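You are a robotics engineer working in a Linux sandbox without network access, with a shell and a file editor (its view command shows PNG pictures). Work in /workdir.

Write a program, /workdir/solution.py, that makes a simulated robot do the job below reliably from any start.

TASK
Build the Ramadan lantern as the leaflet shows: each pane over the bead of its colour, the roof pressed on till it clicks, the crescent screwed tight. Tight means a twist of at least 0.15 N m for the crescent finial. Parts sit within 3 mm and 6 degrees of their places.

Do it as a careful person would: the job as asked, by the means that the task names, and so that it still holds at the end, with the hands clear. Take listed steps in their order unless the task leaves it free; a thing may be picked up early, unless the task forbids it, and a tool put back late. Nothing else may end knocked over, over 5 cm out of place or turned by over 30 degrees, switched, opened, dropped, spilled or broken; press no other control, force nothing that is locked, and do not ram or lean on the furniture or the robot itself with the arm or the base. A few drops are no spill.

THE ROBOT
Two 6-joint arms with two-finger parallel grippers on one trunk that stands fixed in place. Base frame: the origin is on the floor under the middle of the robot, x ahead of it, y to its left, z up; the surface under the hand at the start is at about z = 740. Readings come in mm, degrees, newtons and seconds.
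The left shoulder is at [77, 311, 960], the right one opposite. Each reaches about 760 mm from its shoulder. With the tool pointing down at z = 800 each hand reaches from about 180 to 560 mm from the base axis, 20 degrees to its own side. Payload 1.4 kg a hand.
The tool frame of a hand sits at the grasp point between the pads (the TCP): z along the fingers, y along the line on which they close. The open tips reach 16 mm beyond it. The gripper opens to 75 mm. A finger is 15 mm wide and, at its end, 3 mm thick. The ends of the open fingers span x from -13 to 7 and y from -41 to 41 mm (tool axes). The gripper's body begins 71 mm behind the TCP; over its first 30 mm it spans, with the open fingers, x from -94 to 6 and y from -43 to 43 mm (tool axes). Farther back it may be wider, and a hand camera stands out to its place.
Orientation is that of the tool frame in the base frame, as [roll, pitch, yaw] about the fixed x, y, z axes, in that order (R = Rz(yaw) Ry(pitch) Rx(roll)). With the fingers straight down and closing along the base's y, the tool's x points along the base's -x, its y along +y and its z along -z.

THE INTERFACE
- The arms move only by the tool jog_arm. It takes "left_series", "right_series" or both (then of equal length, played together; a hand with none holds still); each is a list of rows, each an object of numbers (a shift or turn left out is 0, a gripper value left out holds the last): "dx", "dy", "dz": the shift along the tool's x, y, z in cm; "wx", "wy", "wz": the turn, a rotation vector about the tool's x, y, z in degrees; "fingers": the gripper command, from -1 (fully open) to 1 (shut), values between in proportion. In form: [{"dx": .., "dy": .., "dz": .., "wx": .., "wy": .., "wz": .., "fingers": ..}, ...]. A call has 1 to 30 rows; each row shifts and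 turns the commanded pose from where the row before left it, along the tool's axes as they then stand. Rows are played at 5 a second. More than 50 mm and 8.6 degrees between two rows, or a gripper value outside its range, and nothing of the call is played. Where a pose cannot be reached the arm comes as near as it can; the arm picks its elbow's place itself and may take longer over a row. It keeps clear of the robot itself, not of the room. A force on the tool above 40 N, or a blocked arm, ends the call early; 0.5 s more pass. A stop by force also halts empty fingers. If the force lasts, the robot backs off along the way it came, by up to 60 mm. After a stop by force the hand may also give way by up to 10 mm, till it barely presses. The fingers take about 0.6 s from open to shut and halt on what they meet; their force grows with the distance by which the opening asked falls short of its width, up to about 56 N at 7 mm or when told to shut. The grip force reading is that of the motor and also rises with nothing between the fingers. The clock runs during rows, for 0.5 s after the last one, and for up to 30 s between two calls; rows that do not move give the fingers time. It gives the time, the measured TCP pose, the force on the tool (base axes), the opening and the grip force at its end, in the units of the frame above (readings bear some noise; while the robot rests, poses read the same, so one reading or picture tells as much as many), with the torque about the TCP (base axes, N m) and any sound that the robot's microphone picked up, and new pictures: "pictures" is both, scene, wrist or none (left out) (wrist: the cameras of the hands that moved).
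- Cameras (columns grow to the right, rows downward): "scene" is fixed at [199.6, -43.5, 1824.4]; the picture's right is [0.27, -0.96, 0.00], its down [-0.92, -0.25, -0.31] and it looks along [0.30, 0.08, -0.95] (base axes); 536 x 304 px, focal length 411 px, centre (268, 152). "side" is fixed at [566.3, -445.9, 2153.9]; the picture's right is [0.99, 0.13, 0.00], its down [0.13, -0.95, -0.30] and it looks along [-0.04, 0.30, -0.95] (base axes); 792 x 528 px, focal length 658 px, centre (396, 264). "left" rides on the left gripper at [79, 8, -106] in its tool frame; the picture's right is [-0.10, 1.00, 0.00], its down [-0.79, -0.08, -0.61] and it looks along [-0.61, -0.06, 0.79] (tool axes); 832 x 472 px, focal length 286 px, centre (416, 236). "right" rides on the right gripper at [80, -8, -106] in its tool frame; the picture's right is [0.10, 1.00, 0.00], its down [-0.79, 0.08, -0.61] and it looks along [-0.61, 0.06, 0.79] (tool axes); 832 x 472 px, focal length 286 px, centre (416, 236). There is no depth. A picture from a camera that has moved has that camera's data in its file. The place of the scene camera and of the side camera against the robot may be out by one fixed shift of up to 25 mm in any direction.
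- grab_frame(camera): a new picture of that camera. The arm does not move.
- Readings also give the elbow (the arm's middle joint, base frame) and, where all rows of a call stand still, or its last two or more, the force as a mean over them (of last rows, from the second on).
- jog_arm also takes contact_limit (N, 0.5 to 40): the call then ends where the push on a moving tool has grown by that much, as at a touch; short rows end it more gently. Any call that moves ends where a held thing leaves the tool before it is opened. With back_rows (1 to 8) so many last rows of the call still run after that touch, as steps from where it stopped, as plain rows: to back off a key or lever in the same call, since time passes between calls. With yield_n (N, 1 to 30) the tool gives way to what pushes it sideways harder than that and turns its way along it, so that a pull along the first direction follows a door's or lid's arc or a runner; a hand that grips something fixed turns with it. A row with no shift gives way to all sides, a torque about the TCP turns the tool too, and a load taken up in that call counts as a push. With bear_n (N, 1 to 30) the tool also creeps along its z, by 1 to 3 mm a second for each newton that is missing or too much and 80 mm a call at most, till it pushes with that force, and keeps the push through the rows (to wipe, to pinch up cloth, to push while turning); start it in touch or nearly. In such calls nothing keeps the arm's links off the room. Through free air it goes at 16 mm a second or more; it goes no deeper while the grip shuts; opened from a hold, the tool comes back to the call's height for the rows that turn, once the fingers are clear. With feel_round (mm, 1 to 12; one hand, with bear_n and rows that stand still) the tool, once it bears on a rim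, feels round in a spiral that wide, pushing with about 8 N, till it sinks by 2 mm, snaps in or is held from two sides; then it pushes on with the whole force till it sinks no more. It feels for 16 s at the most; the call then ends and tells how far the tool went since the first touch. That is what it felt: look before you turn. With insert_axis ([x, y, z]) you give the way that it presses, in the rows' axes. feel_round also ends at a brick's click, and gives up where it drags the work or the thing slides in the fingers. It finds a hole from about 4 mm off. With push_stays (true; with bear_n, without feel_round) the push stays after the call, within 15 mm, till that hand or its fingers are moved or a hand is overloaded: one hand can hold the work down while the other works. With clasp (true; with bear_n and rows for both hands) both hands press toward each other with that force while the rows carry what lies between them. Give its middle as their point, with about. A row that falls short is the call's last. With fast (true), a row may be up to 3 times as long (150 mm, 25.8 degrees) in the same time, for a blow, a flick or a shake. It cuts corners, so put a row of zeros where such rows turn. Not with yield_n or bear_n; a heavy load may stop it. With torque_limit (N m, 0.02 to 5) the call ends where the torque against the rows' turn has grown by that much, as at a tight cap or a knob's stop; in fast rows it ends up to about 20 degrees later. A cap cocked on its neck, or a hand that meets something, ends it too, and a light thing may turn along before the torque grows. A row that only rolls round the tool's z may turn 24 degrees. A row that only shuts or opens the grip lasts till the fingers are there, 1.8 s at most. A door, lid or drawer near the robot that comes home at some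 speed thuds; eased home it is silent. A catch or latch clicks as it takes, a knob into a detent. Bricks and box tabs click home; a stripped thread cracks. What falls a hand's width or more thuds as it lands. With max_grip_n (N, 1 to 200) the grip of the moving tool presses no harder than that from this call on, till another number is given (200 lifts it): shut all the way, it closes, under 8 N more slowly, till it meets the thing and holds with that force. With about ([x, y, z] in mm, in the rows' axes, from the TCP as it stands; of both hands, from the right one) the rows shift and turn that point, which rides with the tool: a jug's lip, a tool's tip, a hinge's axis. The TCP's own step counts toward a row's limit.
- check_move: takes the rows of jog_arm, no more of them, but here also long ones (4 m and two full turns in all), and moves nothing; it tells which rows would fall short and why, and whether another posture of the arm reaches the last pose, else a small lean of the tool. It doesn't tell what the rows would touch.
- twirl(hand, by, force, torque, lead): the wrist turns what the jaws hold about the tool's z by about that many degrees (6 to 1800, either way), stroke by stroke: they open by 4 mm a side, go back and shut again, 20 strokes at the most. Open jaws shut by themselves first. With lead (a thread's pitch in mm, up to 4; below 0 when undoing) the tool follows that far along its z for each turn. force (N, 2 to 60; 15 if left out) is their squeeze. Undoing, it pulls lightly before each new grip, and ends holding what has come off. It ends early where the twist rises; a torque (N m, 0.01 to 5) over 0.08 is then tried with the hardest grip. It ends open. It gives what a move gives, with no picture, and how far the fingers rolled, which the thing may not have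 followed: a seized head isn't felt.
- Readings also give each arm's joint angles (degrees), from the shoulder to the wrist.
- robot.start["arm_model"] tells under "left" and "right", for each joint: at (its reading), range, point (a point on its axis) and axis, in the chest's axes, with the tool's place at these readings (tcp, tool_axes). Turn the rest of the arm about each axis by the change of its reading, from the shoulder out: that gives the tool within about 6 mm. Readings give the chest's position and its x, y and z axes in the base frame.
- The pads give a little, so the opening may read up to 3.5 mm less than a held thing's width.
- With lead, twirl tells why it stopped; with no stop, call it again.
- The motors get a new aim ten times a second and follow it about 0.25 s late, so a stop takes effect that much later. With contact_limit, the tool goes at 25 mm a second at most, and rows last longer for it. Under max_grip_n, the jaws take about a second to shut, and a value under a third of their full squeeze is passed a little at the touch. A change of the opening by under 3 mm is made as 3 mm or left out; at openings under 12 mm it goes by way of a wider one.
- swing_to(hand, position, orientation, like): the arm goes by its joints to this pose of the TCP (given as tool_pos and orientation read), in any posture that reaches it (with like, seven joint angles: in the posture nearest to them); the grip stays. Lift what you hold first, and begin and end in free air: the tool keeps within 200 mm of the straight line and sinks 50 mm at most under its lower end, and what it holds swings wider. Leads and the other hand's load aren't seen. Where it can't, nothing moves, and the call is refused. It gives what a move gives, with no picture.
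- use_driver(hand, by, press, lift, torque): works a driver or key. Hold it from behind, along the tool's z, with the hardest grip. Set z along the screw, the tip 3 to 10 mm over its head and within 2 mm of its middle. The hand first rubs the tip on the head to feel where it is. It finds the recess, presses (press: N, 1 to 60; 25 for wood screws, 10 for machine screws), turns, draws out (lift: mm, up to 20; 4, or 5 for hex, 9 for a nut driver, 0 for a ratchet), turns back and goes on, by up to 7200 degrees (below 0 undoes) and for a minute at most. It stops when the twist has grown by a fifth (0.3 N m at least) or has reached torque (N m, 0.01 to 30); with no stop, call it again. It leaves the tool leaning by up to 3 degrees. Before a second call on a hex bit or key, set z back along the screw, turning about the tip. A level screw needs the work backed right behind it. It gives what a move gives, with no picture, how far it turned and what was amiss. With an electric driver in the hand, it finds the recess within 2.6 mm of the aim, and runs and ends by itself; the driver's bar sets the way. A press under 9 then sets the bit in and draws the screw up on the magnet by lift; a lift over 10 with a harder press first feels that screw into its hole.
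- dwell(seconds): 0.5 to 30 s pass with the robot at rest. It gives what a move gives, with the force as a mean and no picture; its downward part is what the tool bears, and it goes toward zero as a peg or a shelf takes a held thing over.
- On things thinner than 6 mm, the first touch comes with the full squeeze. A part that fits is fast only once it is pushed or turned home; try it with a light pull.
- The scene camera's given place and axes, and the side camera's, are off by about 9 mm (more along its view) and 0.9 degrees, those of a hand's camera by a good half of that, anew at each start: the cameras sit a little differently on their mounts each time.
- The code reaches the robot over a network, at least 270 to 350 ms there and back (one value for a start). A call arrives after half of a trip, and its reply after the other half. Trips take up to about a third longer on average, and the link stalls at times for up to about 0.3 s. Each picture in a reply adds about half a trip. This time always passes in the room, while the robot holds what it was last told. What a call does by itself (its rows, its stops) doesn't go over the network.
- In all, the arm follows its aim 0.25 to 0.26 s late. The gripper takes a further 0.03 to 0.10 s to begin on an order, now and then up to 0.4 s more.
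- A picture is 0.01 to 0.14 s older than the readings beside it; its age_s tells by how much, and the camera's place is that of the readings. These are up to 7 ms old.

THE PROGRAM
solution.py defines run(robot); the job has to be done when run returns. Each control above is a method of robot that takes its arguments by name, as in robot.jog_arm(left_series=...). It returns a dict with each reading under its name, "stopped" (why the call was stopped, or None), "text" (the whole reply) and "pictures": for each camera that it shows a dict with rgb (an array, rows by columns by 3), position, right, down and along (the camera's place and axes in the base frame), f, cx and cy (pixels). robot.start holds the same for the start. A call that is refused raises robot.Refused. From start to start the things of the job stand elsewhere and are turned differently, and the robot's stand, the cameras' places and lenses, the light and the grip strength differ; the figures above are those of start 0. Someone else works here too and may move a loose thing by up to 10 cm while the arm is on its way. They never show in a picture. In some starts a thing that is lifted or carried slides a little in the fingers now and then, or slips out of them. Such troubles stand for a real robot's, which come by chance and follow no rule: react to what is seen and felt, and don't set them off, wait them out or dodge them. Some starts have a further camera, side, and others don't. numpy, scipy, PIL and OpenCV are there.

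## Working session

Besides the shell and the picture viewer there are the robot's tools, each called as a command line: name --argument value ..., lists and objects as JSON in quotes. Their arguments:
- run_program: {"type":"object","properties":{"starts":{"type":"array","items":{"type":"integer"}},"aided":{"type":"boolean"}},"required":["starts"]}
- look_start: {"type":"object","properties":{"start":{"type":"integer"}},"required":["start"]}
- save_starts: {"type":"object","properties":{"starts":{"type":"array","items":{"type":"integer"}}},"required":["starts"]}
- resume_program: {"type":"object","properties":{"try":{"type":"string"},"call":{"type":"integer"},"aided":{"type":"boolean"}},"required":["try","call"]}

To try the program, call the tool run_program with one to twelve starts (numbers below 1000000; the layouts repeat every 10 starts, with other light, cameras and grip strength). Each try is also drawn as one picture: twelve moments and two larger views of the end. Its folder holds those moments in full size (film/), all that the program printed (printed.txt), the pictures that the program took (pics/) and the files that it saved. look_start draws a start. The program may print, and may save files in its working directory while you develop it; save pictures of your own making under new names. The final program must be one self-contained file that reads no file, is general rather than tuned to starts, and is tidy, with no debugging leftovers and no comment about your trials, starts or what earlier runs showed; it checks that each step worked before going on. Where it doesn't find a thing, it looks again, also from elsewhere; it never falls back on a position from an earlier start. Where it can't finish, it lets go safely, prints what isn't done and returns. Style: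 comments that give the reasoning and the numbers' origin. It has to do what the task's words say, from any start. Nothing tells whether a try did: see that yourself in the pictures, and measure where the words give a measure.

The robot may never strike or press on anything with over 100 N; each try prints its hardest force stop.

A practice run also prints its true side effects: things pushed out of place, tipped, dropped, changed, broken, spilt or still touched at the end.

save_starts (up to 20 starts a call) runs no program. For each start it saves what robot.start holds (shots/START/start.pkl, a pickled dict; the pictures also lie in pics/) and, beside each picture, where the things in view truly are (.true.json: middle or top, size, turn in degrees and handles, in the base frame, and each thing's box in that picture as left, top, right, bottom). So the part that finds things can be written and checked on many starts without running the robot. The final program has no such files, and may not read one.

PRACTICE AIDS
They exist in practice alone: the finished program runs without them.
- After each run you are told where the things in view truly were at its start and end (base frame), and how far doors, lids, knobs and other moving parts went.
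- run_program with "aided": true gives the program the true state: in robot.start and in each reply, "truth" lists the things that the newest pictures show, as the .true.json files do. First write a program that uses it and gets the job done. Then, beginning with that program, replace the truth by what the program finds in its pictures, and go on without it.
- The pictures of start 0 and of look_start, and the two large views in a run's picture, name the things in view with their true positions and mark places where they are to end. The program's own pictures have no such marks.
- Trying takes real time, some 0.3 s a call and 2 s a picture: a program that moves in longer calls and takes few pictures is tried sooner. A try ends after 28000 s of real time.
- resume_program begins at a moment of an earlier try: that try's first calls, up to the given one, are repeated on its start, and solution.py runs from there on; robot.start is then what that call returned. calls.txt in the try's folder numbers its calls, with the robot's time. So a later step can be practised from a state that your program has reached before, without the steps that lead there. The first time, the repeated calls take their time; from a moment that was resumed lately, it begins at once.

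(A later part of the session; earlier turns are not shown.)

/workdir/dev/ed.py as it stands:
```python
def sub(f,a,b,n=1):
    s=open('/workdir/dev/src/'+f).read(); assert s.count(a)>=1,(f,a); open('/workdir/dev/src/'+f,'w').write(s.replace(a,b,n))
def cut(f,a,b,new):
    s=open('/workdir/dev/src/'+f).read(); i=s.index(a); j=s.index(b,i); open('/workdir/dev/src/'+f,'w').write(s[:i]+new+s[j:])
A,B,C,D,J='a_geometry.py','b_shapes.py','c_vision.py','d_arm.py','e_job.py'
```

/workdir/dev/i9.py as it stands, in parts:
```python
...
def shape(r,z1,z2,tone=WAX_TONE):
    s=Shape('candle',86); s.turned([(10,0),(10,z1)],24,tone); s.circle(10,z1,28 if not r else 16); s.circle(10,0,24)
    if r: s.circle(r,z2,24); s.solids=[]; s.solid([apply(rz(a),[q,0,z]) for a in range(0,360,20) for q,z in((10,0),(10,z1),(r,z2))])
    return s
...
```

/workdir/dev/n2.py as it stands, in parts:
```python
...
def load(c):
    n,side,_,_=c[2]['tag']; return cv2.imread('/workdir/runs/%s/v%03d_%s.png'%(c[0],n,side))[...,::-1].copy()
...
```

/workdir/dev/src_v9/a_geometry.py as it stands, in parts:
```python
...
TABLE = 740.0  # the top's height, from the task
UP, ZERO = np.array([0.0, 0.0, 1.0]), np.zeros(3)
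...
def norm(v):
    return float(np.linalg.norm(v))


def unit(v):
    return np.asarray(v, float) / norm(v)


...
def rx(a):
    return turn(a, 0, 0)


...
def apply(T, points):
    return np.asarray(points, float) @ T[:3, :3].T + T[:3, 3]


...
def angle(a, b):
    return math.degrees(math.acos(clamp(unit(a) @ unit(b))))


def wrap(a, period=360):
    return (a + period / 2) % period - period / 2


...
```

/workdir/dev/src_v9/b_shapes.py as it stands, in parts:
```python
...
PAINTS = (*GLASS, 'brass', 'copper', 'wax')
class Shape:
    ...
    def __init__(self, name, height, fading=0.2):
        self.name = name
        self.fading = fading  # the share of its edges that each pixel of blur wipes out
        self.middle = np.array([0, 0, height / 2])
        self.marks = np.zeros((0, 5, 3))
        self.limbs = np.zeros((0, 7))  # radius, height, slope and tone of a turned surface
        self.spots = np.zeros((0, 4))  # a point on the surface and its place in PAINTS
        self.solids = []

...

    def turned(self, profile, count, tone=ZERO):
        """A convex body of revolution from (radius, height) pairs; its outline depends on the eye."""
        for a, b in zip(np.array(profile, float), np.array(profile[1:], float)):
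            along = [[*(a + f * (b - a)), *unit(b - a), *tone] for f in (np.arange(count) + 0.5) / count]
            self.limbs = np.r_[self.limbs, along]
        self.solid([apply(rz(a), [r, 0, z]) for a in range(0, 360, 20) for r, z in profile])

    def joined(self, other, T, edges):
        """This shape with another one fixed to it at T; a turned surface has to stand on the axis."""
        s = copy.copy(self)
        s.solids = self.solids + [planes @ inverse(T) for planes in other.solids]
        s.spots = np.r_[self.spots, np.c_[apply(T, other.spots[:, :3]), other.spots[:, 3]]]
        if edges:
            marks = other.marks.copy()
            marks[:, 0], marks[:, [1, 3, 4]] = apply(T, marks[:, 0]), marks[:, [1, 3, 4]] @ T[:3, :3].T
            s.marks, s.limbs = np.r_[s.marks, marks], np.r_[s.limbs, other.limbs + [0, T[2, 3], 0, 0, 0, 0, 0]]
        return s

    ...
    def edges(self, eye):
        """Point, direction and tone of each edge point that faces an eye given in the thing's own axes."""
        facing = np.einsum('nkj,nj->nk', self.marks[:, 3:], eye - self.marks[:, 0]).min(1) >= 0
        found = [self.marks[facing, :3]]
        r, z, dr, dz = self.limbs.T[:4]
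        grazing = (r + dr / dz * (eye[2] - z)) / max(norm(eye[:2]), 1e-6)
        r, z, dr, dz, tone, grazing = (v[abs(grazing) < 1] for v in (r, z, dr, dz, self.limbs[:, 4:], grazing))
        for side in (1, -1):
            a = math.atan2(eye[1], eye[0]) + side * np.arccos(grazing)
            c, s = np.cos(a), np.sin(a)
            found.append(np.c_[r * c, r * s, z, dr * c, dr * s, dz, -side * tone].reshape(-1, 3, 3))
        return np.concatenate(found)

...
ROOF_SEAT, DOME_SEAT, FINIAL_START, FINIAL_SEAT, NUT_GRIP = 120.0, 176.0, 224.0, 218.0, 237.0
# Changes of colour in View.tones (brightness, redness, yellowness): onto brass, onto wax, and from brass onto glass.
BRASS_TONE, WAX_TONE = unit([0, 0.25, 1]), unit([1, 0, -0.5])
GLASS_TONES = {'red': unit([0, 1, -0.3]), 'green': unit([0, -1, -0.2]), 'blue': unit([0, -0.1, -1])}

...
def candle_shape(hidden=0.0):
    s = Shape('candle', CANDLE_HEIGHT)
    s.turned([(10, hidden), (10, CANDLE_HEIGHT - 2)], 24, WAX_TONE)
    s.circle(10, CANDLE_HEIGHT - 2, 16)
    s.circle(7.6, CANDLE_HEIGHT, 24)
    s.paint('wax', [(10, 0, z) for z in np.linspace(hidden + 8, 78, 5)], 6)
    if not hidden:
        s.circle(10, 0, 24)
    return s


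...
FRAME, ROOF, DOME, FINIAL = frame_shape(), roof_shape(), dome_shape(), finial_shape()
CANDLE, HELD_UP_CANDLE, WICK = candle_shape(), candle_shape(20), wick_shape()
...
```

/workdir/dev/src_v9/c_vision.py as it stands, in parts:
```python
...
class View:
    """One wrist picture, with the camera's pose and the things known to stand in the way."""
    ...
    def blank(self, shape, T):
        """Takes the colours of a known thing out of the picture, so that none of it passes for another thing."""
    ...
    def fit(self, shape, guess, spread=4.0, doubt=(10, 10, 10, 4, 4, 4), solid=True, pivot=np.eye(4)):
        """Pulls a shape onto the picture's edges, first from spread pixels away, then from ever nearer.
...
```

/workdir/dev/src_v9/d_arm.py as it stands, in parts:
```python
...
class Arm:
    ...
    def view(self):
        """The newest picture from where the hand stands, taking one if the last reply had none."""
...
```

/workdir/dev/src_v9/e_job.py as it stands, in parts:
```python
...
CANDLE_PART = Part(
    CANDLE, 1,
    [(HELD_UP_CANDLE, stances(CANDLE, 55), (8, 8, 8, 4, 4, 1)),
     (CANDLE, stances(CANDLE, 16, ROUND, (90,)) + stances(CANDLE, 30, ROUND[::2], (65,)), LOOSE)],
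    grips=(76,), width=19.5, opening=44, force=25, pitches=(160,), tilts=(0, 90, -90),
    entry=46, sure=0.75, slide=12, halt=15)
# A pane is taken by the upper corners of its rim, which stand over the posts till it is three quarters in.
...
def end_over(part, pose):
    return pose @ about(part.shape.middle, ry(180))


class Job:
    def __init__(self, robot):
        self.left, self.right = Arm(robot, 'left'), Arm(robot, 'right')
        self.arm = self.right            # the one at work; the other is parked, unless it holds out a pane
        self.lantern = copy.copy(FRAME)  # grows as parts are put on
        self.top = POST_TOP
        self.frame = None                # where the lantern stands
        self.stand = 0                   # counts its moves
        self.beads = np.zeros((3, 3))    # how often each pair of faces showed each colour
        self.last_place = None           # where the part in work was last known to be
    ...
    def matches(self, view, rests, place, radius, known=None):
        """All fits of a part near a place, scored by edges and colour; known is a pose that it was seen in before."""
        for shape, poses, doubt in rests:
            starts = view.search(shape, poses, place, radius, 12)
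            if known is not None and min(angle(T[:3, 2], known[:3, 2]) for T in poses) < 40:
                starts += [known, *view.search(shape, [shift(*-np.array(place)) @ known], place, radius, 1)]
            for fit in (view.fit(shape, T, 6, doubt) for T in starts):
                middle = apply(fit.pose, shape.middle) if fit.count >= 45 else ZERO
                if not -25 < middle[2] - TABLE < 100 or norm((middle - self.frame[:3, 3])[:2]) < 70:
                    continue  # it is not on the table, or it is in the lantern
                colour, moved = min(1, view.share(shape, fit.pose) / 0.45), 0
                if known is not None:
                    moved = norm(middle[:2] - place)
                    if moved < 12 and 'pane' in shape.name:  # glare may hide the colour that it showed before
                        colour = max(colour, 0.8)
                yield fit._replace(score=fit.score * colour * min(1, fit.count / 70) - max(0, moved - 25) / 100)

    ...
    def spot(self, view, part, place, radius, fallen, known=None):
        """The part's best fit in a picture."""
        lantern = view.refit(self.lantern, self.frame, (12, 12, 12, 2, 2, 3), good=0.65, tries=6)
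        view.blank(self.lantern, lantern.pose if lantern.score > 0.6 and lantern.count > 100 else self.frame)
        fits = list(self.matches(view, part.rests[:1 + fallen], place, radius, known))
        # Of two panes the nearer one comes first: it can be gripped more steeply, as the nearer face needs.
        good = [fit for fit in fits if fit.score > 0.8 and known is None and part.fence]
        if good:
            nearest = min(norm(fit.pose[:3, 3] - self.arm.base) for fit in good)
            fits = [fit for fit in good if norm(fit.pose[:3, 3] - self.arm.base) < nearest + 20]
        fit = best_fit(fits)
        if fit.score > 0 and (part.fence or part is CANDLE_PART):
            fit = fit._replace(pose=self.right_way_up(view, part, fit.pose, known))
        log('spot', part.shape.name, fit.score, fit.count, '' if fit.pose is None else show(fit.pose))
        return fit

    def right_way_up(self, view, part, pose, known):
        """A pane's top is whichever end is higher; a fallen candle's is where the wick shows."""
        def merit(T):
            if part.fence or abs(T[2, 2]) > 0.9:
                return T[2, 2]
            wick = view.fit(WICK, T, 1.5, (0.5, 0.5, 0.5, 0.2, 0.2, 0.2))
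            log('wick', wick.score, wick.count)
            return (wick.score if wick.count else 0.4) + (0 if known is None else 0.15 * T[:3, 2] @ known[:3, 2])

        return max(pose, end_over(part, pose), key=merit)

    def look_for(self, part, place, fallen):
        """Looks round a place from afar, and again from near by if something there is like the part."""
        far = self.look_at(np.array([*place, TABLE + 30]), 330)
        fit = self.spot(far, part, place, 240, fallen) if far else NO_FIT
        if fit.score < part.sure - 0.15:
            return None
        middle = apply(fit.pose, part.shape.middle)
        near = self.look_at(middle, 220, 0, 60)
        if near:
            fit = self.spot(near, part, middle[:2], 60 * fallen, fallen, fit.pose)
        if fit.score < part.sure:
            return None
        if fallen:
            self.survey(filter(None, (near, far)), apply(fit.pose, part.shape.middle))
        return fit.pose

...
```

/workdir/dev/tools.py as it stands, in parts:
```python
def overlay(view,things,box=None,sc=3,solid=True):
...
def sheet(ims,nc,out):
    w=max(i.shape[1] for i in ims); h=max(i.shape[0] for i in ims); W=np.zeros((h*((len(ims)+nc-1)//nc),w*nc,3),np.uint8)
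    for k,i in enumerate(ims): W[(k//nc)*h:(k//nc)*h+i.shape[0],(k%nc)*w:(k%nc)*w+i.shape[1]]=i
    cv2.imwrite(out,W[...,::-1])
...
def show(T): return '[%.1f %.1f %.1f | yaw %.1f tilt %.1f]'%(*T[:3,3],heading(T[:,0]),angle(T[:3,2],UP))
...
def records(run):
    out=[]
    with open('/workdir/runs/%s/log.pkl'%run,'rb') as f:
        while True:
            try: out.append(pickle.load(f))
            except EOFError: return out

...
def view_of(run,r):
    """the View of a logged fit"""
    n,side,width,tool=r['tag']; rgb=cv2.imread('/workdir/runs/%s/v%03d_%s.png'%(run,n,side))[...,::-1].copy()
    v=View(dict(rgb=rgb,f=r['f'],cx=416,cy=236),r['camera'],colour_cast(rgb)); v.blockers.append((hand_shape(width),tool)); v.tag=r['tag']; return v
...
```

```bash
cd /workdir/dev; cat lib.py; cat q7.py; cat lg.sh; cat ov.py
```

```text
import glob as _g, os as _o, pickle, time, sys
for _f in sorted(_g.glob('/workdir/dev/src/[a-e]_*.py')): exec(compile(open(_f).read(),_f,'exec'))
np.set_printoptions(precision=2,suppress=True,linewidth=200)
exec(open('/workdir/dev/tools.py').read())
import pickle,numpy as np
A=[pickle.load(open('sc%d.pkl'%k,'rb')) for k in (0,1)]
for e in zip(*A):
    run,c,state,x=e[0][:4]; s='%-13s %3d %s'%(run[:3]+run[9:],c,state[0])
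    for a in e:
        F=sorted(a[4],key=lambda f:-f[0]); top=F[:1]+[f for f in F if np.hypot(f[10]-F[0][10],f[11]-F[0][11])>25][:1]
        s+=' || '+' | '.join('%.2f k%d w%.2f (%3.0f %3.0f %3.0f t%3.0f)'%(f[0],f[1],f[4],*f[6:10]) for f in top).ljust(73)
    print(s)
#!/bin/bash
# lg.sh run from to [grep -v pattern]
awk -v a=$2 -v b=$3 '/^#/{n=substr($1,2)+0} n>=a && n<=b' /workdir/runs/$1/out.txt | grep -v "${4:-zzzz}" | cut -c1-150
# ov.py run scale ncol call[,call..] [name filter]: overlays of the last fit of each (call, shape)
from lib import *
run,sc,nc=sys.argv[1],float(sys.argv[2]),int(sys.argv[3]); calls=[int(c) for c in sys.argv[4].split(',')]; flt=sys.argv[5] if len(sys.argv)>5 else ''
R=records(run); ims=[]
def shape_of(r):
    if r.get('shape'): s=copy.copy(FRAME); s.__dict__=shapes[r['shape']]; return s
    return {s.name:s for s in (FRAME,ROOF,DOME,FINIAL,CANDLE,*PANES.values())}[r['name']]
shapes={r['key']:r['data'] for r in R if r['kind']=='shape'}
for c in calls:
    F=[r for r in R if r['kind']=='fit' and r['call']==c and r['name']!='hand' and flt in r['name']]; best={}
    for r in F:
        if r['name'] not in best or r['score']>=best[r['name']]['score']-.02: best[r['name']]=r
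    if not best: continue
    for r in best.values(): print(c,r['name'],r['caller'],round(r['score'],2),r['count'],show(r['pose']))
    im=overlay(view_of(run,F[-1]),[(shape_of(r),r['pose']) for r in best.values()],sc=sc); cv2.putText(im,str(c),(3,14),0,.5,(255,255,255)); ims.append(im)
sheet(ims,nc,'../pics/m.png')
```

```bash
cd /workdir/dev; cat q6.py; cat q8.py; cat q9.py
```

```text
from lib import *
D=pickle.load(open('sc.pkl','rb'))
def cshape(hidden,k):
    s=Shape('candle',CANDLE_HEIGHT)
    s.turned([(10,hidden),(10,CANDLE_HEIGHT-2)],24,WAX_TONE if k==0 else ZERO)
    s.circle(10,CANDLE_HEIGHT-2,16); s.circle(7.6,CANDLE_HEIGHT,24)
    s.paint('wax',[(10,0,z) for z in np.linspace(hidden+8,78,5)],6)
    if not hidden: s.circle(10,0,24)
    return s
k=int(sys.argv[1]); A=[]
rests=[(cshape(20,k),*CANDLE_PART.rests[0][1:]),(cshape(0,k),*CANDLE_PART.rests[1][1:])]
job=Job.__new__(Job)
for run,c,state,x,r in D[::1]:
    if state=='holder' and run<'038' : continue
    v=view_of(run,r); L=r['pose'] if r['score']>.6 else r['guess']; v.blank(FRAME,L); job.frame=L
    ray=(v.camera@rx(17))[:3,2]; p=v.camera[:3,3]+ray*(TABLE+30-v.camera[2,3])/ray[2]
    F=[]
    for i in (0,1):
        for f in job.matches(v,rests[i:i+1],p[:2],240):
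            w=max((v.fit(WICK,T,1.5,(.5,.5,.5,.2,.2,.2)) for T in (f.pose,end_over(CANDLE_PART,f.pose))[:1+i]),key=lambda w:w.score)
            u=v.pixels(apply(inverse(v.camera)@f.pose,CANDLE.middle))
            F.append((f.score,i,f.count,v.share(rests[i][0],f.pose),w.score,w.count,*apply(f.pose,CANDLE.middle),angle(f.pose[:3,2],UP),*u,f.pose))
    A.append((run,c,state,x,F))
pickle.dump(A,open('sc%d.pkl'%k,'wb'))
from lib import *
D={(d[0],d[1]):d[4] for d in pickle.load(open('sc.pkl','rb'))}; A=pickle.load(open('sc1.pkl','rb'))
def contrast(v,shape,T,d=3):
    _,u,n,_=v.edges(shape,T)
    a,b=(cv2.remap(v.tones,(u+s*d*n)[None].astype(np.float32),None,cv2.INTER_LINEAR,borderMode=cv2.BORDER_REPLICATE)[0] for s in (1,-1))
    return np.linalg.norm(a-b,axis=1)
T=[];F=[]
for run,c,state,x,C in A:
    v=view_of(run,D[run,c]); good=x[0]>.68 or c in (290,296,299)
    if c in (290,296,299) and '306' in run: true=np.array([272,274,790])
    elif good: 
        k=[f for f in C if norm(f[-1][:3,3]-x[2:5])<15 or norm(apply(f[-1],86*UP)-x[2:5])<15]; true=np.array(max(k,key=lambda f:f[0])[6:9]) if k else None
        if true is None: continue
    else: true=np.zeros(3)
    near=[f for f in C if norm(np.array(f[6:9])-true)<15]
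    for f in C:
        if f[0]<.55: continue
        d=contrast(v,(HELD_UP_CANDLE,CANDLE)[f[1]],f[-1]); row=(f[0],f[1],f[4] if f[5] else -1,np.median(d),(d>.15).mean(),*f[6:10],run,c)
        if near and f is max(near,key=lambda f:f[0]): T.append(row)
        elif norm(np.array(f[6:9])-true)>60: F.append(row)
pickle.dump((T,F),open('q8.pkl','wb'))
t,f=(np.array([r[:9] for r in X]) for X in (T,F)); print(len(t),len(f))
for i,n in ((0,'score'),(2,'wick'),(3,'median'),(4,'share')): print(n,np.percentile(t[:,i],[0,5,25,50,100]),np.percentile(f[:,i],[0,25,50,75,95,100]))
for name,g in dict(none=lambda a:a[:,0],wick=lambda a:a[:,0]*np.minimum(1,(abs(a[:,2])+.25)/.8),step=lambda a:a[:,0]*np.minimum(1,a[:,4]/.7),both=lambda a:a[:,0]*np.minimum(1,(abs(a[:,2])+.25)/.8)*np.minimum(1,a[:,4]/.7)).items():
    print(name,np.sort(g(t))[:8],np.sort(g(f))[::-1][:14])
from lib import *
D={(d[0],d[1]):d[4] for d in pickle.load(open('sc.pkl','rb'))}; A={(a[0],a[1]):a[4] for a in pickle.load(open('sc1.pkl','rb'))}; T,F=pickle.load(open('q8.pkl','rb'))
g=lambda a:a[0]*min(1,(abs(a[2])+.25)/.8); ims=[]; seen=set()
for r in sorted(F,key=g)[::-1]:
    if r[9:] in seen or len(ims)>=14: continue
    seen.add(r[9:]); f=[f for f in A[r[9:]] if f[0]==r[0]][0]; v=view_of(r[9],D[r[9:]]); u=np.array(f[10:12]).astype(int); u=np.clip(u,(45,45),(832-45,472-45))
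    print(r[9:],np.round(r[:9],2),f[2]); ims.append(overlay(v,[((HELD_UP_CANDLE,CANDLE)[f[1]],f[-1])],box=(*u-45,*u+45),sc=2.4))
sheet(ims,7,'../pics/m.png')
```

```bash
cd /workdir/dev; cat > ed12.py <<'EOF'
from ed import *
sub(B,"""        self.limbs = np.zeros((0, 7))  # radius, height, slope and tone of a turned surface
        self.spots = np.zeros((0, 4))  # a point on the surface and its place in PAINTS
""","""        self.limbs = np.zeros((0, 4))  # radius, height and slope of a turned surface
        self.spots = np.zeros((0, 4))  # a point on the surface and its place in PAINTS
""")
sub(B,"def turned(self, profile, count, tone=ZERO):","def turned(self, profile, count):")
sub(B,"*unit(b - a), *tone] for f","*unit(b - a)] for f")
sub(B,"other.limbs + [0, T[2, 3], 0, 0, 0, 0, 0]]","other.limbs + [0, T[2, 3], 0, 0]]")
sub(B,"r, z, dr, dz = self.limbs.T[:4]","r, z, dr, dz = self.limbs.T")
sub(B,"r, z, dr, dz, tone, grazing = (v[abs(grazing) < 1] for v in (r, z, dr, dz, self.limbs[:, 4:], grazing))","r, z, dr, dz, grazing = (v[abs(grazing) < 1] for v in (r, z, dr, dz, grazing))")
sub(B,"dr * c, dr * s, dz, -side * tone]","dr * c, dr * s, dz, np.outer(z, ZERO)]")
sub(B,"""# Changes of colour in View.tones (brightness, redness, yellowness): onto brass, onto wax, and from brass onto glass.
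BRASS_TONE, WAX_TONE = unit([0, 0.25, 1]), unit([1, 0, -0.5])
""","""# Changes of colour in View.tones (brightness, redness, yellowness): onto brass, and from brass onto glass.
BRASS_TONE = unit([0, 0.25, 1])
""")
sub(B,", 24, WAX_TONE)",", 24)")
sub(J,"entry=46, sure=0.75,","entry=46, sure=0.72,")
sub(J,"""class Job:
""",'''def top_end(view, part, pose, known=None):
    """How sure a part's top is, and the part turned that way: the higher end, or on a lying candle the wick's."""
    def merit(T):
        if part.fence or T[2, 2] < -0.9:
            return T[2, 2]
        wick = view.fit(WICK, T, 1.5, (0.5, 0.5, 0.5, 0.2, 0.2, 0.2))
        return (wick.score if wick.count else 0.45) + (0 if known is None else 0.15 * T[:3, 2] @ known[:3, 2])

    return max(((merit(T), T) for T in (pose, end_over(part, pose))), key=lambda entry: entry[0])


def candle_likeness(view, pose):
    """Any pale strip has a candle's outline, and any pale disc that of its end; so its wick and side have to show."""
    slant = abs(wrap(angle(pose[:3, 2], apply(pose, CANDLE.middle) - view.camera[:3, 3]), 180))
    return min(1, (top_end(view, CANDLE_PART, pose)[0] + 0.25) / 0.8) * min(1, slant / 22)


class Job:
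''')
sub(J,"""                if known is not None:
                    moved = norm(middle[:2] - place)
""","""                if shape.name == 'candle':
                    colour *= candle_likeness(view, fit.pose)
                if known is not None:
                    moved = norm(middle[:2] - place)
""")
sub(J,"pose=self.right_way_up(view, part, fit.pose, known))","pose=top_end(view, part, fit.pose, known)[1])")
cut(J,"    def right_way_up(","    def look_for(","")
EOF
python ed12.py; cat > q11.py <<'EOF'
from lib import *
D=pickle.load(open('sc.pkl','rb')); k=int(sys.argv[1]); A=[]
job=Job.__new__(Job)
for run,c,state,x,r in D[k::2]:
    if state=='holder' and run<'038' : continue
    v=view_of(run,r); L=r['pose'] if r['score']>.6 else r['guess']; v.blank(FRAME,L); job.frame=L
    ray=(v.camera@rx(17))[:3,2]; p=v.camera[:3,3]+ray*(TABLE+30-v.camera[2,3])/ray[2]
    F=[(f.score,*apply(f.pose,CANDLE.middle),angle(f.pose[:3,2],UP),top_end(v,CANDLE_PART,f.pose)[0]) for f in job.matches(v,CANDLE_PART.rests,p[:2],240)]
    F.sort(key=lambda f:-f[0]); top=F[:1]+[f for f in F if norm(np.array(f[1:4])-F[0][1:4])>60][:1]
    print('%-13s %3d %s old %.2f (%3.0f %3.0f) || '%(run[:3]+run[9:],c,state[0],x[0],x[2],x[3])+' | '.join('%.2f (%3.0f %3.0f %3.0f t%3.0f w%.2f)'%f for f in top),flush=True)
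EOF
(time python q11.py 0 > /tmp/q0.txt) & python q11.py 1 > /tmp/q1.txt; wait; sort /tmp/q0.txt /tmp/q1.txt
```

```text
0364005        41 f old 0.90 (386 127) || 0.90 (344 131 748 t 86 w1.00) | 0.50 (630 161 787 t  1 w0.55)
0364005        42 f old 0.90 (383 126) || 0.89 (341 131 752 t 89 w0.95) | 0.52 (450  83 760 t 87 w0.45)
0364005        43 f old 0.78 (377 129) || 0.82 (333 135 761 t 90 w0.94) | 0.16 (551  75 771 t 67 w0.45)
0364005        44 f old 0.87 (381 124) || 0.75 (339 131 755 t 85 w0.93) | 0.50 (446  87 754 t 89 w0.57)
0364005        45 f old 0.83 (380 122) || 0.82 (334 132 757 t 93 w0.80) | 0.31 (443  86 754 t 89 w0.52)
0364005        46 f old 0.90 (381 124) || 0.90 (337 131 752 t 89 w0.81) | 0.49 (418 104 761 t 92 w0.45)
0364005        59 f old 0.91 (385 128) || 0.92 (343 123 749 t 88 w0.98) | 0.45 (292 131 797 t  6 w0.69)
0364005        60 f old 0.92 (385 128) || 0.92 (342 123 750 t 88 w0.99) | 0.42 (606  62 794 t  1 w0.45)
0364005        61 f old 0.86 (381 126) || 0.62 (335 130 761 t 75 w0.89) | 0.36 (447  86 754 t 93 w0.45)
0364005        62 f old 0.89 (380 124) || 0.90 (336 122 753 t 89 w0.98) | 0.50 (434  89 757 t 88 w0.51)
0364005        78 f old 0.91 (332 235) || 0.91 (344 276 750 t 92 w0.74) | 0.44 (518 499 756 t 92 w0.45)
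0364005        79 f old 0.92 (334 232) || 0.91 (344 273 752 t 93 w0.99) | 0.48 (545  67 792 t  2 w0.63)
0364005        82 f old 0.92 (329 234) || 0.96 (345 273 753 t 92 w0.68) | 0.53 (487 186 795 t  0 w0.57)
0364006        48 f old 0.97 (417 192) || 0.96 (420 149 753 t 89 w0.70) | 0.57 (650 173 775 t 60 w0.84)
0364006        49 f old 0.94 (420 187) || 0.95 (418 147 756 t 93 w0.80) | 0.53 (675 147 749 t 93 w0.45)
0364006        50 f old 0.92 (417 189) || 0.93 (422 146 750 t 90 w1.00) | 0.01 (377 172 795 t  1 w0.02)
0364006        51 f old 0.94 (417 189) || 0.92 (421 147 753 t 92 w0.90) | 0.05 (366 182 795 t  1 w0.45)
0364006        79 f old 0.94 (278 227) || 0.92 (277 270 754 t 93 w1.00) | 0.20 (542 343 792 t  2 w0.71)
0364006        80 f old 0.94 (280 227) || 0.92 (279 270 751 t 87 w1.00) | 0.04 (158 158 793 t  1 w0.24)
0364008        39 f old 0.84 (417 182) || 0.85 (413 183 800 t  1 w0.96) | 0.64 (455 165 756 t 78 w0.45)
0364008        40 f old 0.84 (419 182) || 0.84 (418 182 796 t  1 w0.99) | 0.45 (686 297 773 t 62 w0.72)
0364008        41 f old 0.84 (417 180) || 0.84 (416 180 796 t  1 w0.79) | 0.61 (682  91 783 t  3 w0.51)
0364008        42 f old 0.91 (417 180) || 0.91 (417 180 794 t  0 w0.86) | 0.56 (463 156 746 t109 w0.45)
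0364008        43 f old 0.90 (418 181) || 0.56 (444 169 795 t  1 w0.43) | 0.43 (508 107 747 t100 w0.45)
038160         33 h old 0.81 (444 320) || 0.81 (444 320 800 t  1 w0.95) | 0.47 (484 316 746 t 97 w0.45)
038160         34 h old 0.80 (444 318) || 0.80 (444 318 799 t  0 w0.90) | 0.54 (680 164 797 t  1 w0.86)
038162         27 h old 0.80 (439 326) || 0.84 (439 325 802 t  1 w0.78) | 0.52 (482 322 745 t 97 w0.45)
038167         25 h old 0.74 (559 168) || 0.79 (404 208 795 t  0 w1.00) | 0.72 (627 487 758 t 88 w0.63)
0382003        30 h old 0.74 (395 276) || 0.79 (395 276 801 t  1 w0.61) | 0.68 (696 171 742 t110 w0.58)
0382003        31 h old 0.80 (393 274) || 0.84 (393 273 801 t  1 w0.83) | 0.44 (680 408 790 t  3 w0.29)
0382003        32 h old 0.83 (393 273) || 0.87 (392 273 801 t  1 w0.74) | 0.65 (678 242 786 t 41 w0.69)
0382006        28 h old 0.80 (394 308) || 0.85 (394 308 802 t  0 w0.72) | 0.62 (687 161 766 t 65 w0.45)
0382006        29 h old 0.82 (394 308) || 0.87 (393 308 802 t  1 w0.65) | 0.60 (611 137 772 t 59 w0.45)
0383010        31 h old 0.77 (443 317) || 0.81 (442 317 803 t  1 w0.61) | 0.55 (683 166 796 t  1 w0.93)
0383012        26 h old 0.83 (442 325) || 0.83 (441 325 797 t  0 w0.99) | 0.57 (697 179 767 t 72 w0.85)
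0383015        24 h old 0.69 (444 191) || 0.81 (443 192 803 t  2 w0.85) | 0.62 (670 501 756 t 91 w0.57)
0383015        25 h old 0.77 (448 186) || 0.84 (446 187 805 t  2 w0.74) | 0.54 (481 169 759 t 69 w0.65)
0383015        26 h old 0.86 (447 187) || 0.94 (446 187 801 t  1 w0.63) | 0.48 (492 162 758 t 89 w0.45)
0402006        34 h old 0.80 (396 311) || 0.77 (396 311 805 t  0 w0.68) | 0.57 (646 140 794 t  2 w0.91)
0402006        35 h old 0.85 (396 308) || 0.85 (396 308 802 t  0 w0.83) | 0.61 (683 163 767 t 72 w0.69)
0402006        36 h old 0.88 (396 308) || 0.88 (396 308 801 t  1 w0.74) | 0.52 (676 329 760 t 82 w0.99)
040300         36 h old 0.80 (444 320) || 0.79 (444 320 799 t  1 w0.93) | 0.49 (483 316 749 t 97 w0.45)
040300         37 h old 0.81 (445 317) || 0.81 (444 317 799 t  1 w0.95) | 0.56 (677 412 792 t  3 w0.70)
0403015        25 h old 0.76 (446 191) || 0.82 (445 191 802 t  2 w0.65) | 0.58 (548 505 753 t 93 w0.72)
0403015        26 h old 0.85 (448 186) || 0.86 (447 186 804 t  2 w0.66) | 0.50 (605  28 770 t 65 w0.45)
0403015        27 h old 0.94 (449 186) || 0.94 (448 186 801 t  1 w0.93) | 0.64 (690   2 760 t 93 w0.45)
040302         27 h old 0.82 (443 325) || 0.82 (442 325 799 t  2 w1.00) | 0.66 (692 435 802 t  0 w0.63)
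040302         28 h old 0.84 (444 324) || 0.84 (442 324 797 t  1 w0.99) | 0.45 (512 296 755 t 93 w0.97)
040303         30 h old 0.78 (395 276) || 0.78 (395 276 800 t  0 w0.83) | 0.57 (689 218 759 t 77 w0.80)
040303         31 h old 0.82 (394 274) || 0.82 (394 274 799 t  0 w0.97) | 0.53 (650 364 794 t  1 w0.81)
040303         33 h old 0.84 (393 274) || 0.83 (392 274 799 t  0 w0.71) | 0.68 (632 251 772 t 68 w0.45)
040304         26 h old 0.82 (405 336) || 0.83 (404 335 806 t  1 w0.56) | 0.64 (690 168 754 t 97 w0.86)
040304         27 h old 0.86 (405 336) || 0.86 (404 336 805 t  2 w0.75) | 0.50 (573 239 792 t  1 w0.85)
040305         25 h old 0.77 (449 191) || 0.82 (449 191 797 t  1 w0.96) | 0.64 (676 505 756 t 92 w0.45)
040305         26 h old 0.79 (450 186) || 0.80 (450 186 798 t  1 w0.97) | 0.38 (531  82 793 t  1 w0.50)
040305         28 h old 0.84 (450 185) || 0.84 (449 185 798 t  1 w0.72) | 0.49 (490 165 755 t 95 w0.45)
040306         45 h old 0.80 (396 310) || 0.80 (395 310 801 t  1 w0.66) | 0.69 (685 401 797 t  1 w0.76)
040306         46 h old 0.80 (396 308) || 0.80 (395 308 801 t  2 w0.88) | 0.74 (697 163 760 t 75 w0.91)
040306         47 h old 0.85 (395 307) || 0.85 (394 307 799 t  1 w0.90) | 0.67 (623 124 766 t 62 w0.45)
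040306        290 f old 0.55 (345 334) || 0.77 (269 274 791 t  1 w0.96) | 0.43 (567 348 786 t  1 w0.38)
040306        291 f old 0.58 (673 412) || 0.63 (661 179 756 t 98 w0.73) | 0.53 (681 128 785 t  4 w0.66)
040306        295 f old 0.50 (693  91) || 0.52 (671 -60 793 t  3 w0.63) | 0.45 (689 136 755 t 87 w0.69)
040306        296 f old 0.66 (538 244) || 0.79 (272 273 790 t  0 w1.00) | 0.39 (538 197 796 t  6 w0.45)
040306        299 f old 0.56 (274 275) || 0.78 (275 274 788 t  0 w0.97) | 0.66 (531 598 753 t 94 w0.56)
040306        302 f old 0.57 (703  78) || 0.57 (686 129 767 t 63 w0.76) | 0.47 (689 -119 778 t 66 w0.64)
040306        310 f old 0.49 (668 395) || 0.67 (662 175 753 t100 w0.78) | 0.51 (600 169 796 t  4 w0.67)
040307         27 h old 0.82 (407 204) || 0.82 (407 203 797 t  1 w0.98) | 0.65 (689 290 791 t  3 w0.66)
040307         29 h old 0.84 (408 203) || 0.84 (407 203 796 t  1 w0.66) | 0.61 (664  42 768 t 88 w0.48)
040308         25 h old 0.70 (416 186) || 0.78 (416 186 796 t  0 w0.99) | 0.76 (652 482 754 t 93 w0.71)
040308         26 h old 0.85 (417 181) || 0.85 (417 180 797 t  1 w0.98) | 0.42 (463 158 747 t 95 w0.45)
040308         28 h old 0.85 (417 180) || 0.85 (416 180 797 t  1 w0.82) | 0.42 (557 230 796 t  0 w0.45)
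040309         27 h old 0.81 (406 291) || 0.81 (405 291 800 t  1 w0.87) | 0.41 (443 285 750 t 94 w0.45)
040309         28 h old 0.85 (404 291) || 0.85 (404 290 799 t  1 w0.92) | 0.60 (458 275 740 t112 w0.71)
real	0m55.398s
user	0m53.814s
sys	0m0.329s
```

```bash
cd /workdir/dev; cat > q12.py <<'EOF'
from lib import *
D=pickle.load(open('sc.pkl','rb')); job=Job.__new__(Job); ims=[]
for run,c,state,x,r in D:
    if (run[-4:],c) not in (('4008',43),('4008',42),('4005',61),('4005',44)): continue
    v=view_of(run,r); L=r['pose'] if r['score']>.6 else r['guess']; v.blank(FRAME,L); job.frame=L
    R=[q for q in records(run) if q['kind']=='fit' and q['call']==c and q['name']=='candle']; q=max(R,key=lambda q:q['score']); K=q['pose']
    F=sorted(job.matches(v,CANDLE_PART.rests,apply(K,CANDLE.middle)[:2],0,K),key=lambda f:-f.score)[:3]
    print(run,c,x,q['score'],show(K))
    for f in F: print('  %.2f'%f.score,f.count,show(f.pose),top_end(v,CANDLE_PART,f.pose)[0],candle_likeness(v,f.pose),abs(wrap(angle(f.pose[:3,2],apply(f.pose,CANDLE.middle)-v.camera[:3,3]),180)))
    ims.append(overlay(v,[(CANDLE,K)],sc=.8))
sheet(ims,2,'../pics/m.png')
EOF
python q12.py
```

```text
036_start4005 44 [0.87, 101.0, 381.3, 123.6, 750.6, -142.5, 88.5] 0.868726653073122 [381.3 123.6 750.6 | yaw -142.5 tilt 88.5]
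  0.92 101 [381.7 123.4 750.2 | yaw -148.1 tilt 88.7] 0.9445088296813179 1 45.57148689414052
  0.92 101 [381.7 123.4 750.2 | yaw -148.1 tilt 88.7] 0.9445088296813179 1 45.57148689414052
  0.90 101 [380.5 124.0 751.2 | yaw -117.1 tilt 88.2] 0.9372050324097451 1 44.930707010796596
036_start4005 61 [0.86, 82.0, 381.4, 125.6, 750.2, -79.4, 88.7] 0.8636415508068321 [381.4 125.6 750.2 | yaw -79.4 tilt 88.7]
  0.89 82 [381.1 125.7 750.4 | yaw -78.6 tilt 88.5] 0.9927090089726414 1 50.79258785842376
  0.63 65 [296.2 116.3 749.5 | yaw 14.5 tilt 75.0] 0.8997627978353836 1 70.5196879957171
  0.48 69 [281.6 118.2 753.5 | yaw 57.8 tilt 83.0] 0.45 0.8749999999999999 63.61166684234885
036_start4008 42 [0.91, 88.0, 417.4, 180.3, 750.7, -0.0, 0.5] 0.9141381531401567 [417.4 180.3 750.7 | yaw -0.0 tilt 0.5]
  0.92 88 [417.1 180.4 750.8 | yaw -0.0 tilt 0.5] 0.8605104706544898 1 40.12663231435167
  0.91 88 [417.2 180.4 750.8 | yaw -0.0 tilt 0.5] 0.8626371437841268 1 40.10668048725233
  0.91 88 [417.2 180.4 750.8 | yaw -0.0 tilt 0.5] 0.8626371437841268 1 40.10668048725233
036_start4008 43 [0.9, 88.0, 418.1, 181.1, 751.0, -0.0, 0.4] 0.8993398369667421 [418.1 181.1 751.0 | yaw -0.0 tilt 0.4]
  0.90 88 [417.8 181.2 751.1 | yaw -0.0 tilt 0.3] 0.8955088835617891 1 39.69111034574749
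  0.90 88 [417.7 181.3 751.2 | yaw -0.0 tilt 0.3] 0.8925194516664497 1 39.68277806534297
  0.90 88 [417.7 181.3 751.2 | yaw -0.0 tilt 0.3] 0.8925194516664497 1 39.68277806534297
```

```bash
cd /workdir/dev; sed -i 's/"""How sure a part.s top is, and the part turned that way: the higher end, or on a lying candle the wick.s."""/"""Which end is the top: a pane'"'"'s higher one, or where a candle'"'"'s wick shows. Returns a score and that pose."""/' src/e_job.py; grep -n -A10 "^def top_end" src/e_job.py; awk 'length>120' src/*.py | grep -v "log(" ; time ./mc.sh 0 9 blue candle roof dome finial
```

```text
99:def top_end(view, part, pose, known=None):
100-    """Which end is the top: a pane's higher one, or where a candle's wick shows. Returns a score and that pose."""
101-    def merit(T):
102-        if part.fence or T[2, 2] < -0.9:
103-            return T[2, 2]
104-        wick = view.fit(WICK, T, 1.5, (0.5, 0.5, 0.5, 0.2, 0.2, 0.2))
105-        return (wick.score if wick.count else 0.45) + (0 if known is None else 0.15 * T[:3, 2] @ known[:3, 2])
106-
107-    return max(((merit(T), T) for T in (pose, end_over(part, pose))), key=lambda entry: entry[0])
108-
109-
0: 2 laid candle|1 passed from left|1 laid roof|1 The lantern is built.| 0
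1: 1 laid candle|1 passed from left|1 laid dome|1 laid finial|1 The lantern is built.| 0
2: 1 laid candle|2 blue pane: the fingers missed it|1 drag|1 passed from left|1 laid dome|1 The lantern is built.| 0
3: 1 laid candle|2 blue pane: the fingers missed it|1 drag|1 passed from left|1 laid blue pane|1 laid roof|1 laid finial|1 The lantern is built.| 0
4: 1 laid candle|2 blue pane: the fingers missed it|1 drag|1 passed from left|1 laid roof|1 laid dome|1 The lantern is built.| 1
5: 1 candle: it is no longer where it was|1 laid candle|1 passed from left|3 roof: the lantern is not where it was|1 laid roof|1 laid dome|1 The lantern is built.| 1
6: 1 Stopped, as it lies out of reach. Not done: candle, red pane, red pane, green pane, green pane, blue pane, blue pane, roof, dome, finial, screwing.| 0
7: 1 candle: it is no longer where it was|1 laid candle|1 passed from left|1 laid roof|1 laid dome|1 The lantern is built.| 0
8: 1 laid candle|1 drag|1 passed from right|1 laid roof|1 laid dome|1 The lantern is built.| 0
9: 1 passed from left|1 Stopped, as it lies out of reach. Not done: dome, finial, screwing.| 0
real	2m57.756s
user	5m47.494s
sys	0m1.130s
```

```bash
cd /workdir/runs; for r in 040_start305 040_start3015 040_start2006; do echo == $r; grep -n "trying again" $r/printed.txt; grep -n "spot finial" $r/out.txt | head -3; done
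```

```text
== 040_start305
1:finial: the lantern is not where it was; trying again
317:#371 spot finial 0.92 73 [411.7 -529.0 761.9 | yaw -10.2 tilt 106.0]
318:#372 spot finial 0.94 113 [412.4 -535.1 755.6 | yaw -10.9 tilt 103.3]
320:#373 spot finial 0.94 113 [412.5 -530.5 757.9 | yaw -10.1 tilt 105.6]
== 040_start3015
2:dome: stopped in row 6 (right hand): the held thing left the tool; the commanded pose is now the measured one; trying again
3:finial: it would not go in; trying again
336:#416 spot finial 0.87 90 [411.7 -531.9 759.6 | yaw -11.0 tilt 105.3]
337:#417 spot finial 0.91 113 [412.1 -535.0 757.7 | yaw -10.0 tilt 105.2]
339:#418 spot finial 0.9 111 [412.5 -531.9 757.2 | yaw -10.1 tilt 106.7]
== 040_start2006
2:finial: the arm fell short; trying again
284:#351 spot finial 0.92 109 [430.7 -521.3 747.7 | yaw -129.8 tilt 89.5]
285:#352 spot finial 0.95 108 [429.2 -519.8 748.7 | yaw -130.2 tilt 90.5]
287:#354 spot finial 0.88 108 [428.1 -517.1 752.7 | yaw -129.9 tilt 89.7]
```

```bash
cd /workdir/dev; sed -n 75,125p mock.py; cat /tmp/m7.txt | head
```

```text
        elif apply(o['T'],p.shape.marks[:,0])[:,2].min()<TABLE+15: settle_on_table(o,o['T']); print('laid',o['name'],show(o['T']))
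        else: fall(o)
    def dwell(s,seconds): return s.reply()
    def swing_to(s,**k): return s.reply()
    def grab_frame(s,camera): return s.reply()
def init(v,picture,camera,cast=None):
    v.rgb=picture['rgb']; v.f=picture['f']; v.centre=np.array([415.5,235.5]); v.camera=camera; v.blockers=[]; v.tones=np.zeros((472,832,3),np.float32); v.paints=np.zeros((6,472,832),bool)
def like(o,guess):
    if o is FR: return min((o['T']@rz(a) for a in ROUND[::4]),key=lambda T:angle(T[:3,0],guess[:3,0]))
    p=PARTS[o['name']]; Ts=[o['T']]+[end_over(p,o['T'])]*bool(p.fence)
    return min((T@rz(a) for T in Ts for a in (range(0,360,3) if p.turns is ROUND else p.turns)),key=lambda T:norm(amounts(inverse(guess)@T)[3:]))
def fit(v,shape,guess,spread=4.,*a,**k):
    if shape.name=='hand': return Fit(v.camera@inverse(R.a['left' if v.camera[1,3]>150 else 'right'].mount),.9,100,None)
    near=[o for o in W if o['name']==shape.name.replace('wick','candle') and norm(apply(o['T'],shape.middle)-apply(guess,shape.middle))<35 and abs(o['T'][:3,2]@guess[:3,2])>.8]
    if near and not PARTS.get(shape.name,ROOF_PART).fence: near=[o for o in near if o['T'][:3,2]@guess[:3,2]>0]
    T=like(near[0],guess) if near else guess; n=len(v.edges(shape,T)[0])
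    return Fit(T,.9 if near else .3,n,10*np.eye(6)) if n>=12 else NO_FIT
def search(v,shape,stances,around,radius,keep=8):
    return [o['T'] for o in W if o['name']==shape.name and (o is FR or not o.get('on')) and norm(apply(o['T'],shape.middle)[:2]-around[:2])<radius+45 and min(angle(S[:3,2],o['T'][:3,2]) for S in stances)<35]
def share(v,shape,T):
    return float(round(wrap(heading((inverse(FR['T'])@T)[:,0]))/60)%3==GLASS.index(shape.name[:-5])) if 'bead' in shape.name else 1.
View.__init__=init; View.fit=fit; View.search=search; View.share=share; View.colours=lambda v,s,T: np.ones(5)
colour_cast=lambda rgb:(0,0); blur_of=lambda rgb:0; Arm.calibrate=lambda arm,*a: arm.sightings.append(0)
h0=Job.hover
def hover(job,part,seat):
    n=part.shape.name
    if DROPS.get(n) or DROPS.get(n.split()[0]):
        DROPS[n]=DROPS[n.split()[0]]=0; arm=job.arm; f=rng.uniform(0,.62); over=job.frame@seat; H=TABLE+max(130,job.top)+18; a=job.raised(arm.tool,H)
        arm.go(a,job.raised(shift(*(f*(over-a)[:2,3]))@a,H)); R.release(arm.side); R.a[arm.side].w=0; arm.hold()
    return h0(job,part,seat)
Job.hover=hover
d0=Job.drag
def drag(job,*a): print('drag'); d0(job,*a)
Job.drag=drag
R=Mock(); t=time.time(); run(R); print('time',round(time.time()-t),'calls',R.n,'on',sum(bool(o.get('on')) for o in W))
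fell candle [266.3 -153.0 750.0 | yaw -75.0 tilt 90.0]
candle: it slipped out of the fingers; trying again
candle: it is no longer where it was; trying again
laid candle [316.6 -189.6 740.4 | yaw 123.2 tilt 2.3]
seated candle from 0 calls 111
seated red pane from 27 calls 140
seated red pane from 27 calls 166
seated green pane from 27 calls 192
seated green pane from 28 calls 219
fell blue pane [371.1 140.3 741.5 | yaw 60.0 tilt 90.0]
```

```bash
cd /workdir/dev; ./lg.sh 040_start305 371 420 | head -70; echo; ./lg.sh 040_start3015 416 500 | head -130
```

```text
#371 spot finial 0.92 73 [411.7 -529.0 761.9 | yaw -10.2 tilt 106.0]
#372 spot finial 0.94 113 [412.4 -535.1 755.6 | yaw -10.9 tilt 103.3]
#372 plan 47.16 95.0 [-0.21  6.01  8.53] [-33.03   8.85   7.78  -2.97  28.15  65.58]
#373 spot finial 0.94 113 [412.5 -530.5 757.9 | yaw -10.1 tilt 105.6]
#373 plan 46.02 95.0 [-0.15  6.02  8.53] [ 3.18 -2.78  1.02  0.44  2.64 -0.66]
#374 spot finial 0.95 113 [411.0 -532.3 758.6 | yaw -9.9 tilt 106.4]
#374 plan 45.95 95.0 [-0.22  5.88  8.52] [-1.54 -1.82 -0.58  0.33  1.16 -0.12]
#393 short 8.1 True
#394 grip 23.4 [-1.4  -5.33  9.88]
#395 turn 16.7 0
#397 held 0.93 71 False [-0.35  0.01  0.51  0.02  0.07 -0.08]
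#397 aside 75.93 [-13.64 -37.6    3.  ]
#398 held 0.92 71 True [-0.51  0.04  0.47 -0.01  0.65 -0.25]
#398 lantern 0.83 91 [312.3 6.9 741.5 | yaw -22.2 tilt 1.1]
#398 aside 78.93 [  6.98 -39.39   3.  ]
#399 held 0.92 71 True [-0.59  0.07  0.64 -0.03  0.51 -0.22]
#399 lantern 0.82 91 [310.7 8.3 741.6 | yaw -22.2 tilt 0.6]
#400 held 0.92 70 True [-0.48 -0.09  0.51  0.15  0.54 -0.23]
#400 lantern 0.93 650 [307.6 8.3 737.7 | yaw -22.4 tilt 0.6]
finial: the lantern is not where it was; trying again
#402 turn 16.37 0
#404 held 0.93 71 True [-0.29  0.01  0.45 -0.1  -0.03  0.  ]
#404 aside 68.96 [-22.24 -61.08   3.  ]
#405 held 0.91 71 True [-0.43  0.11  0.27 -0.18  0.8   0.06]
#405 lantern 0.81 109 [310.4 9.0 740.9 | yaw -22.3 tilt 0.3]
#405 aside 68.96 [ 11.28 -64.01   3.  ]
#406 held 0.91 71 True [-0.64  0.04  0.71 -0.13  0.36 -0.03]
#406 lantern 0.84 108 [310.7 10.2 740.8 | yaw -22.4 tilt 0.5]
#408 held 0.94 71 True [-0.47  0.03  0.63 -0.05  0.17  0.03]
#408 follow 0.84 78 [309.4 8.2 741.6 | yaw -22.4 tilt 0.7]
#408 enter 15.41 [-1.74  1.02 23.41 -0.16 -0.75  0.26]
#409 held 0.92 71 True [-0.44 -0.06  0.71 -0.11 -0.15  0.03]
#409 follow 0.82 106 [308.2 9.1 741.3 | yaw -22.4 tilt 0.4]
#409 enter 3.71 [ 0.67 -0.08 11.71  0.38 -0.32  0.26]
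#416 sunk [ 0.3   0.15 -7.81]
#417 held 0.91 74 True [ 0.08  0.04  0.86 -0.04 -1.45 -0.65]
#417 follow 0.82 127 [306.1 9.2 740.8 | yaw -22.8 tilt 0.4]
#417 enter -7.5 [ 0.82  0.29  0.5  -0.26  0.26  1.04]
#417 down 0.5 [ 0.82  0.29  0.5  -0.26  0.26  1.04]

#416 spot finial 0.87 90 [411.7 -531.9 759.6 | yaw -11.0 tilt 105.3]
#417 spot finial 0.91 113 [412.1 -535.0 757.7 | yaw -10.0 tilt 105.2]
#417 plan 46.18 100.0 [-2.76  9.67  9.77] [-28.74  10.36   6.82 -20.07  25.81  65.88]
#418 spot finial 0.9 111 [412.5 -531.9 757.2 | yaw -10.1 tilt 106.7]
#418 plan 44.35 95.0 [-2.67  9.24  8.84] [ 3.26  0.48  1.72 -0.05 -3.69  0.25]
#419 spot finial 0.91 112 [413.0 -530.6 758.3 | yaw -11.0 tilt 106.5]
#419 plan 44.78 95.0 [-2.19  9.35  8.84] [ 0.93 -0.44  0.26 -0.03 -0.32 -0.06]
#425 short 0.68 False
#426 grip 23.4 [-0.45 -0.79 10.  ]
#427 turn 16.2 0
#430 held 0.87 73 True [-0.62  0.2  -0.26  0.71  1.39  0.16]
#430 aside 79.93 [ -6.68 -39.44   3.  ]
#431 held 0.88 67 True [-1.45  0.45  0.88  0.61  1.22  0.22]
#431 lantern 0.91 82 [312.8 7.7 742.2 | yaw -22.1 tilt 1.5]
#431 aside 80.93 [ 28.47 -28.1    3.  ]
#433 held 0.9 67 True [-1.65  0.5   1.11  0.69  1.25  0.14]
#433 lantern 0.74 105 [308.6 10.6 741.8 | yaw -21.5 tilt 0.5]
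#435 held 0.85 72 True [-0.58  0.07  0.31  0.5   3.8   0.34]
#435 follow 0.71 99 [307.2 11.0 742.5 | yaw -21.5 tilt 0.3]
#435 enter 15.19 [-0.85  2.08 23.19  3.3   0.02  0.3 ]
#436 held 0.82 72 True [-0.99  0.25  0.86  0.23  3.87  0.29]
#436 follow 0.72 110 [307.3 9.6 742.2 | yaw -21.5 tilt 0.3]
#436 enter 2.67 [ 2.42 -0.47 10.67  0.78 -0.87  0.53]
#448 sunk [ 0.36 -0.42 -2.69]
#449 held 0.82 72 True [-1.    0.21  0.9   0.15  3.91  0.26]
#449 follow 0.79 110 [305.6 10.1 741.5 | yaw -22.6 tilt 0.5]
#449 enter -1.97 [-0.02  0.08  6.03  0.61 -0.49  2.11]
#451 held 0.87 74 True [-1.16  0.3   1.16  0.62  4.58  0.12]
#451 follow 0.74 110 [306.0 10.9 742.9 | yaw -22.6 tilt 0.3]
#451 enter 4.08 [-0.65  1.84 12.08  1.03 -0.39 -0.05]
#458 sunk [-0.67 -0.16 -2.03]
#459 held 0.87 72 True [-1.18  0.17  1.12  0.17  3.83  0.13]
#459 follow 0.77 110 [305.4 9.6 741.8 | yaw -22.5 tilt 0.5]
#459 enter -0.79 [ 0.33 -0.73  7.21  0.19 -0.6   0.24]
#461 held 0.85 73 True [-1.03  0.2   0.95  0.35  4.11  0.16]
#461 follow 0.74 110 [306.8 11.0 742.6 | yaw -22.5 tilt 0.4]
#461 enter 2.68 [ 0.21 -0.31 10.68  1.09 -0.83  0.18]
#472 sunk [ 0.27 -0.24 -1.02]
#473 held 0.88 72 True [-1.2   0.26  1.17  0.28  3.97  0.1 ]
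#473 follow 0.75 111 [305.6 10.7 741.8 | yaw -22.6 tilt 0.3]
#473 enter -0.05 [ 1.01 -1.71  7.95  0.34 -0.03  0.42]
#474 held 0.87 72 True [-1.08  0.33  1.05  0.38  4.43  0.14]
#474 follow 0.76 110 [306.8 9.3 742.5 | yaw -22.6 tilt 0.4]
#474 enter 4.33 [ 3.82  0.3  12.33  0.7  -0.02  0.21]
#485 sunk [ 0.12 -0.06 -3.39]
#486 held 0.87 72 True [-1.27  0.18  1.23  0.24  3.89  0.09]
#486 follow 0.78 110 [306.4 9.3 741.7 | yaw -23.1 tilt 0.5]
#486 enter -2.32 [-0.15  1.65  5.68  0.52 -0.86  0.89]
#488 held 0.87 74 True [-1.15  0.34  1.14  0.65  4.65  0.13]
#488 follow 0.79 110 [305.5 10.9 742.7 | yaw -23.0 tilt 0.5]
#488 enter 5.1 [ 0.26  3.18 13.1   1.01 -0.2  -0.21]
#497 sunk [-0.35 -0.73 -1.77]
#498 held 0.87 72 True [-1.16  0.22  1.12  0.23  4.09  0.12]
#498 follow 0.75 110 [305.4 10.2 741.9 | yaw -23.1 tilt 0.4]
#498 enter -0.83 [ 0.84 -0.8   7.17  0.42 -0.57  0.56]
#500 held 0.87 74 True [-1.15  0.34  1.1   0.59  4.61  0.12]
#500 follow 0.72 110 [307.3 10.2 742.6 | yaw -23.1 tilt 0.3]
#500 enter 1.69 [ 0.46 -0.56  9.69  1.34 -1.18 -0.2 ]
```

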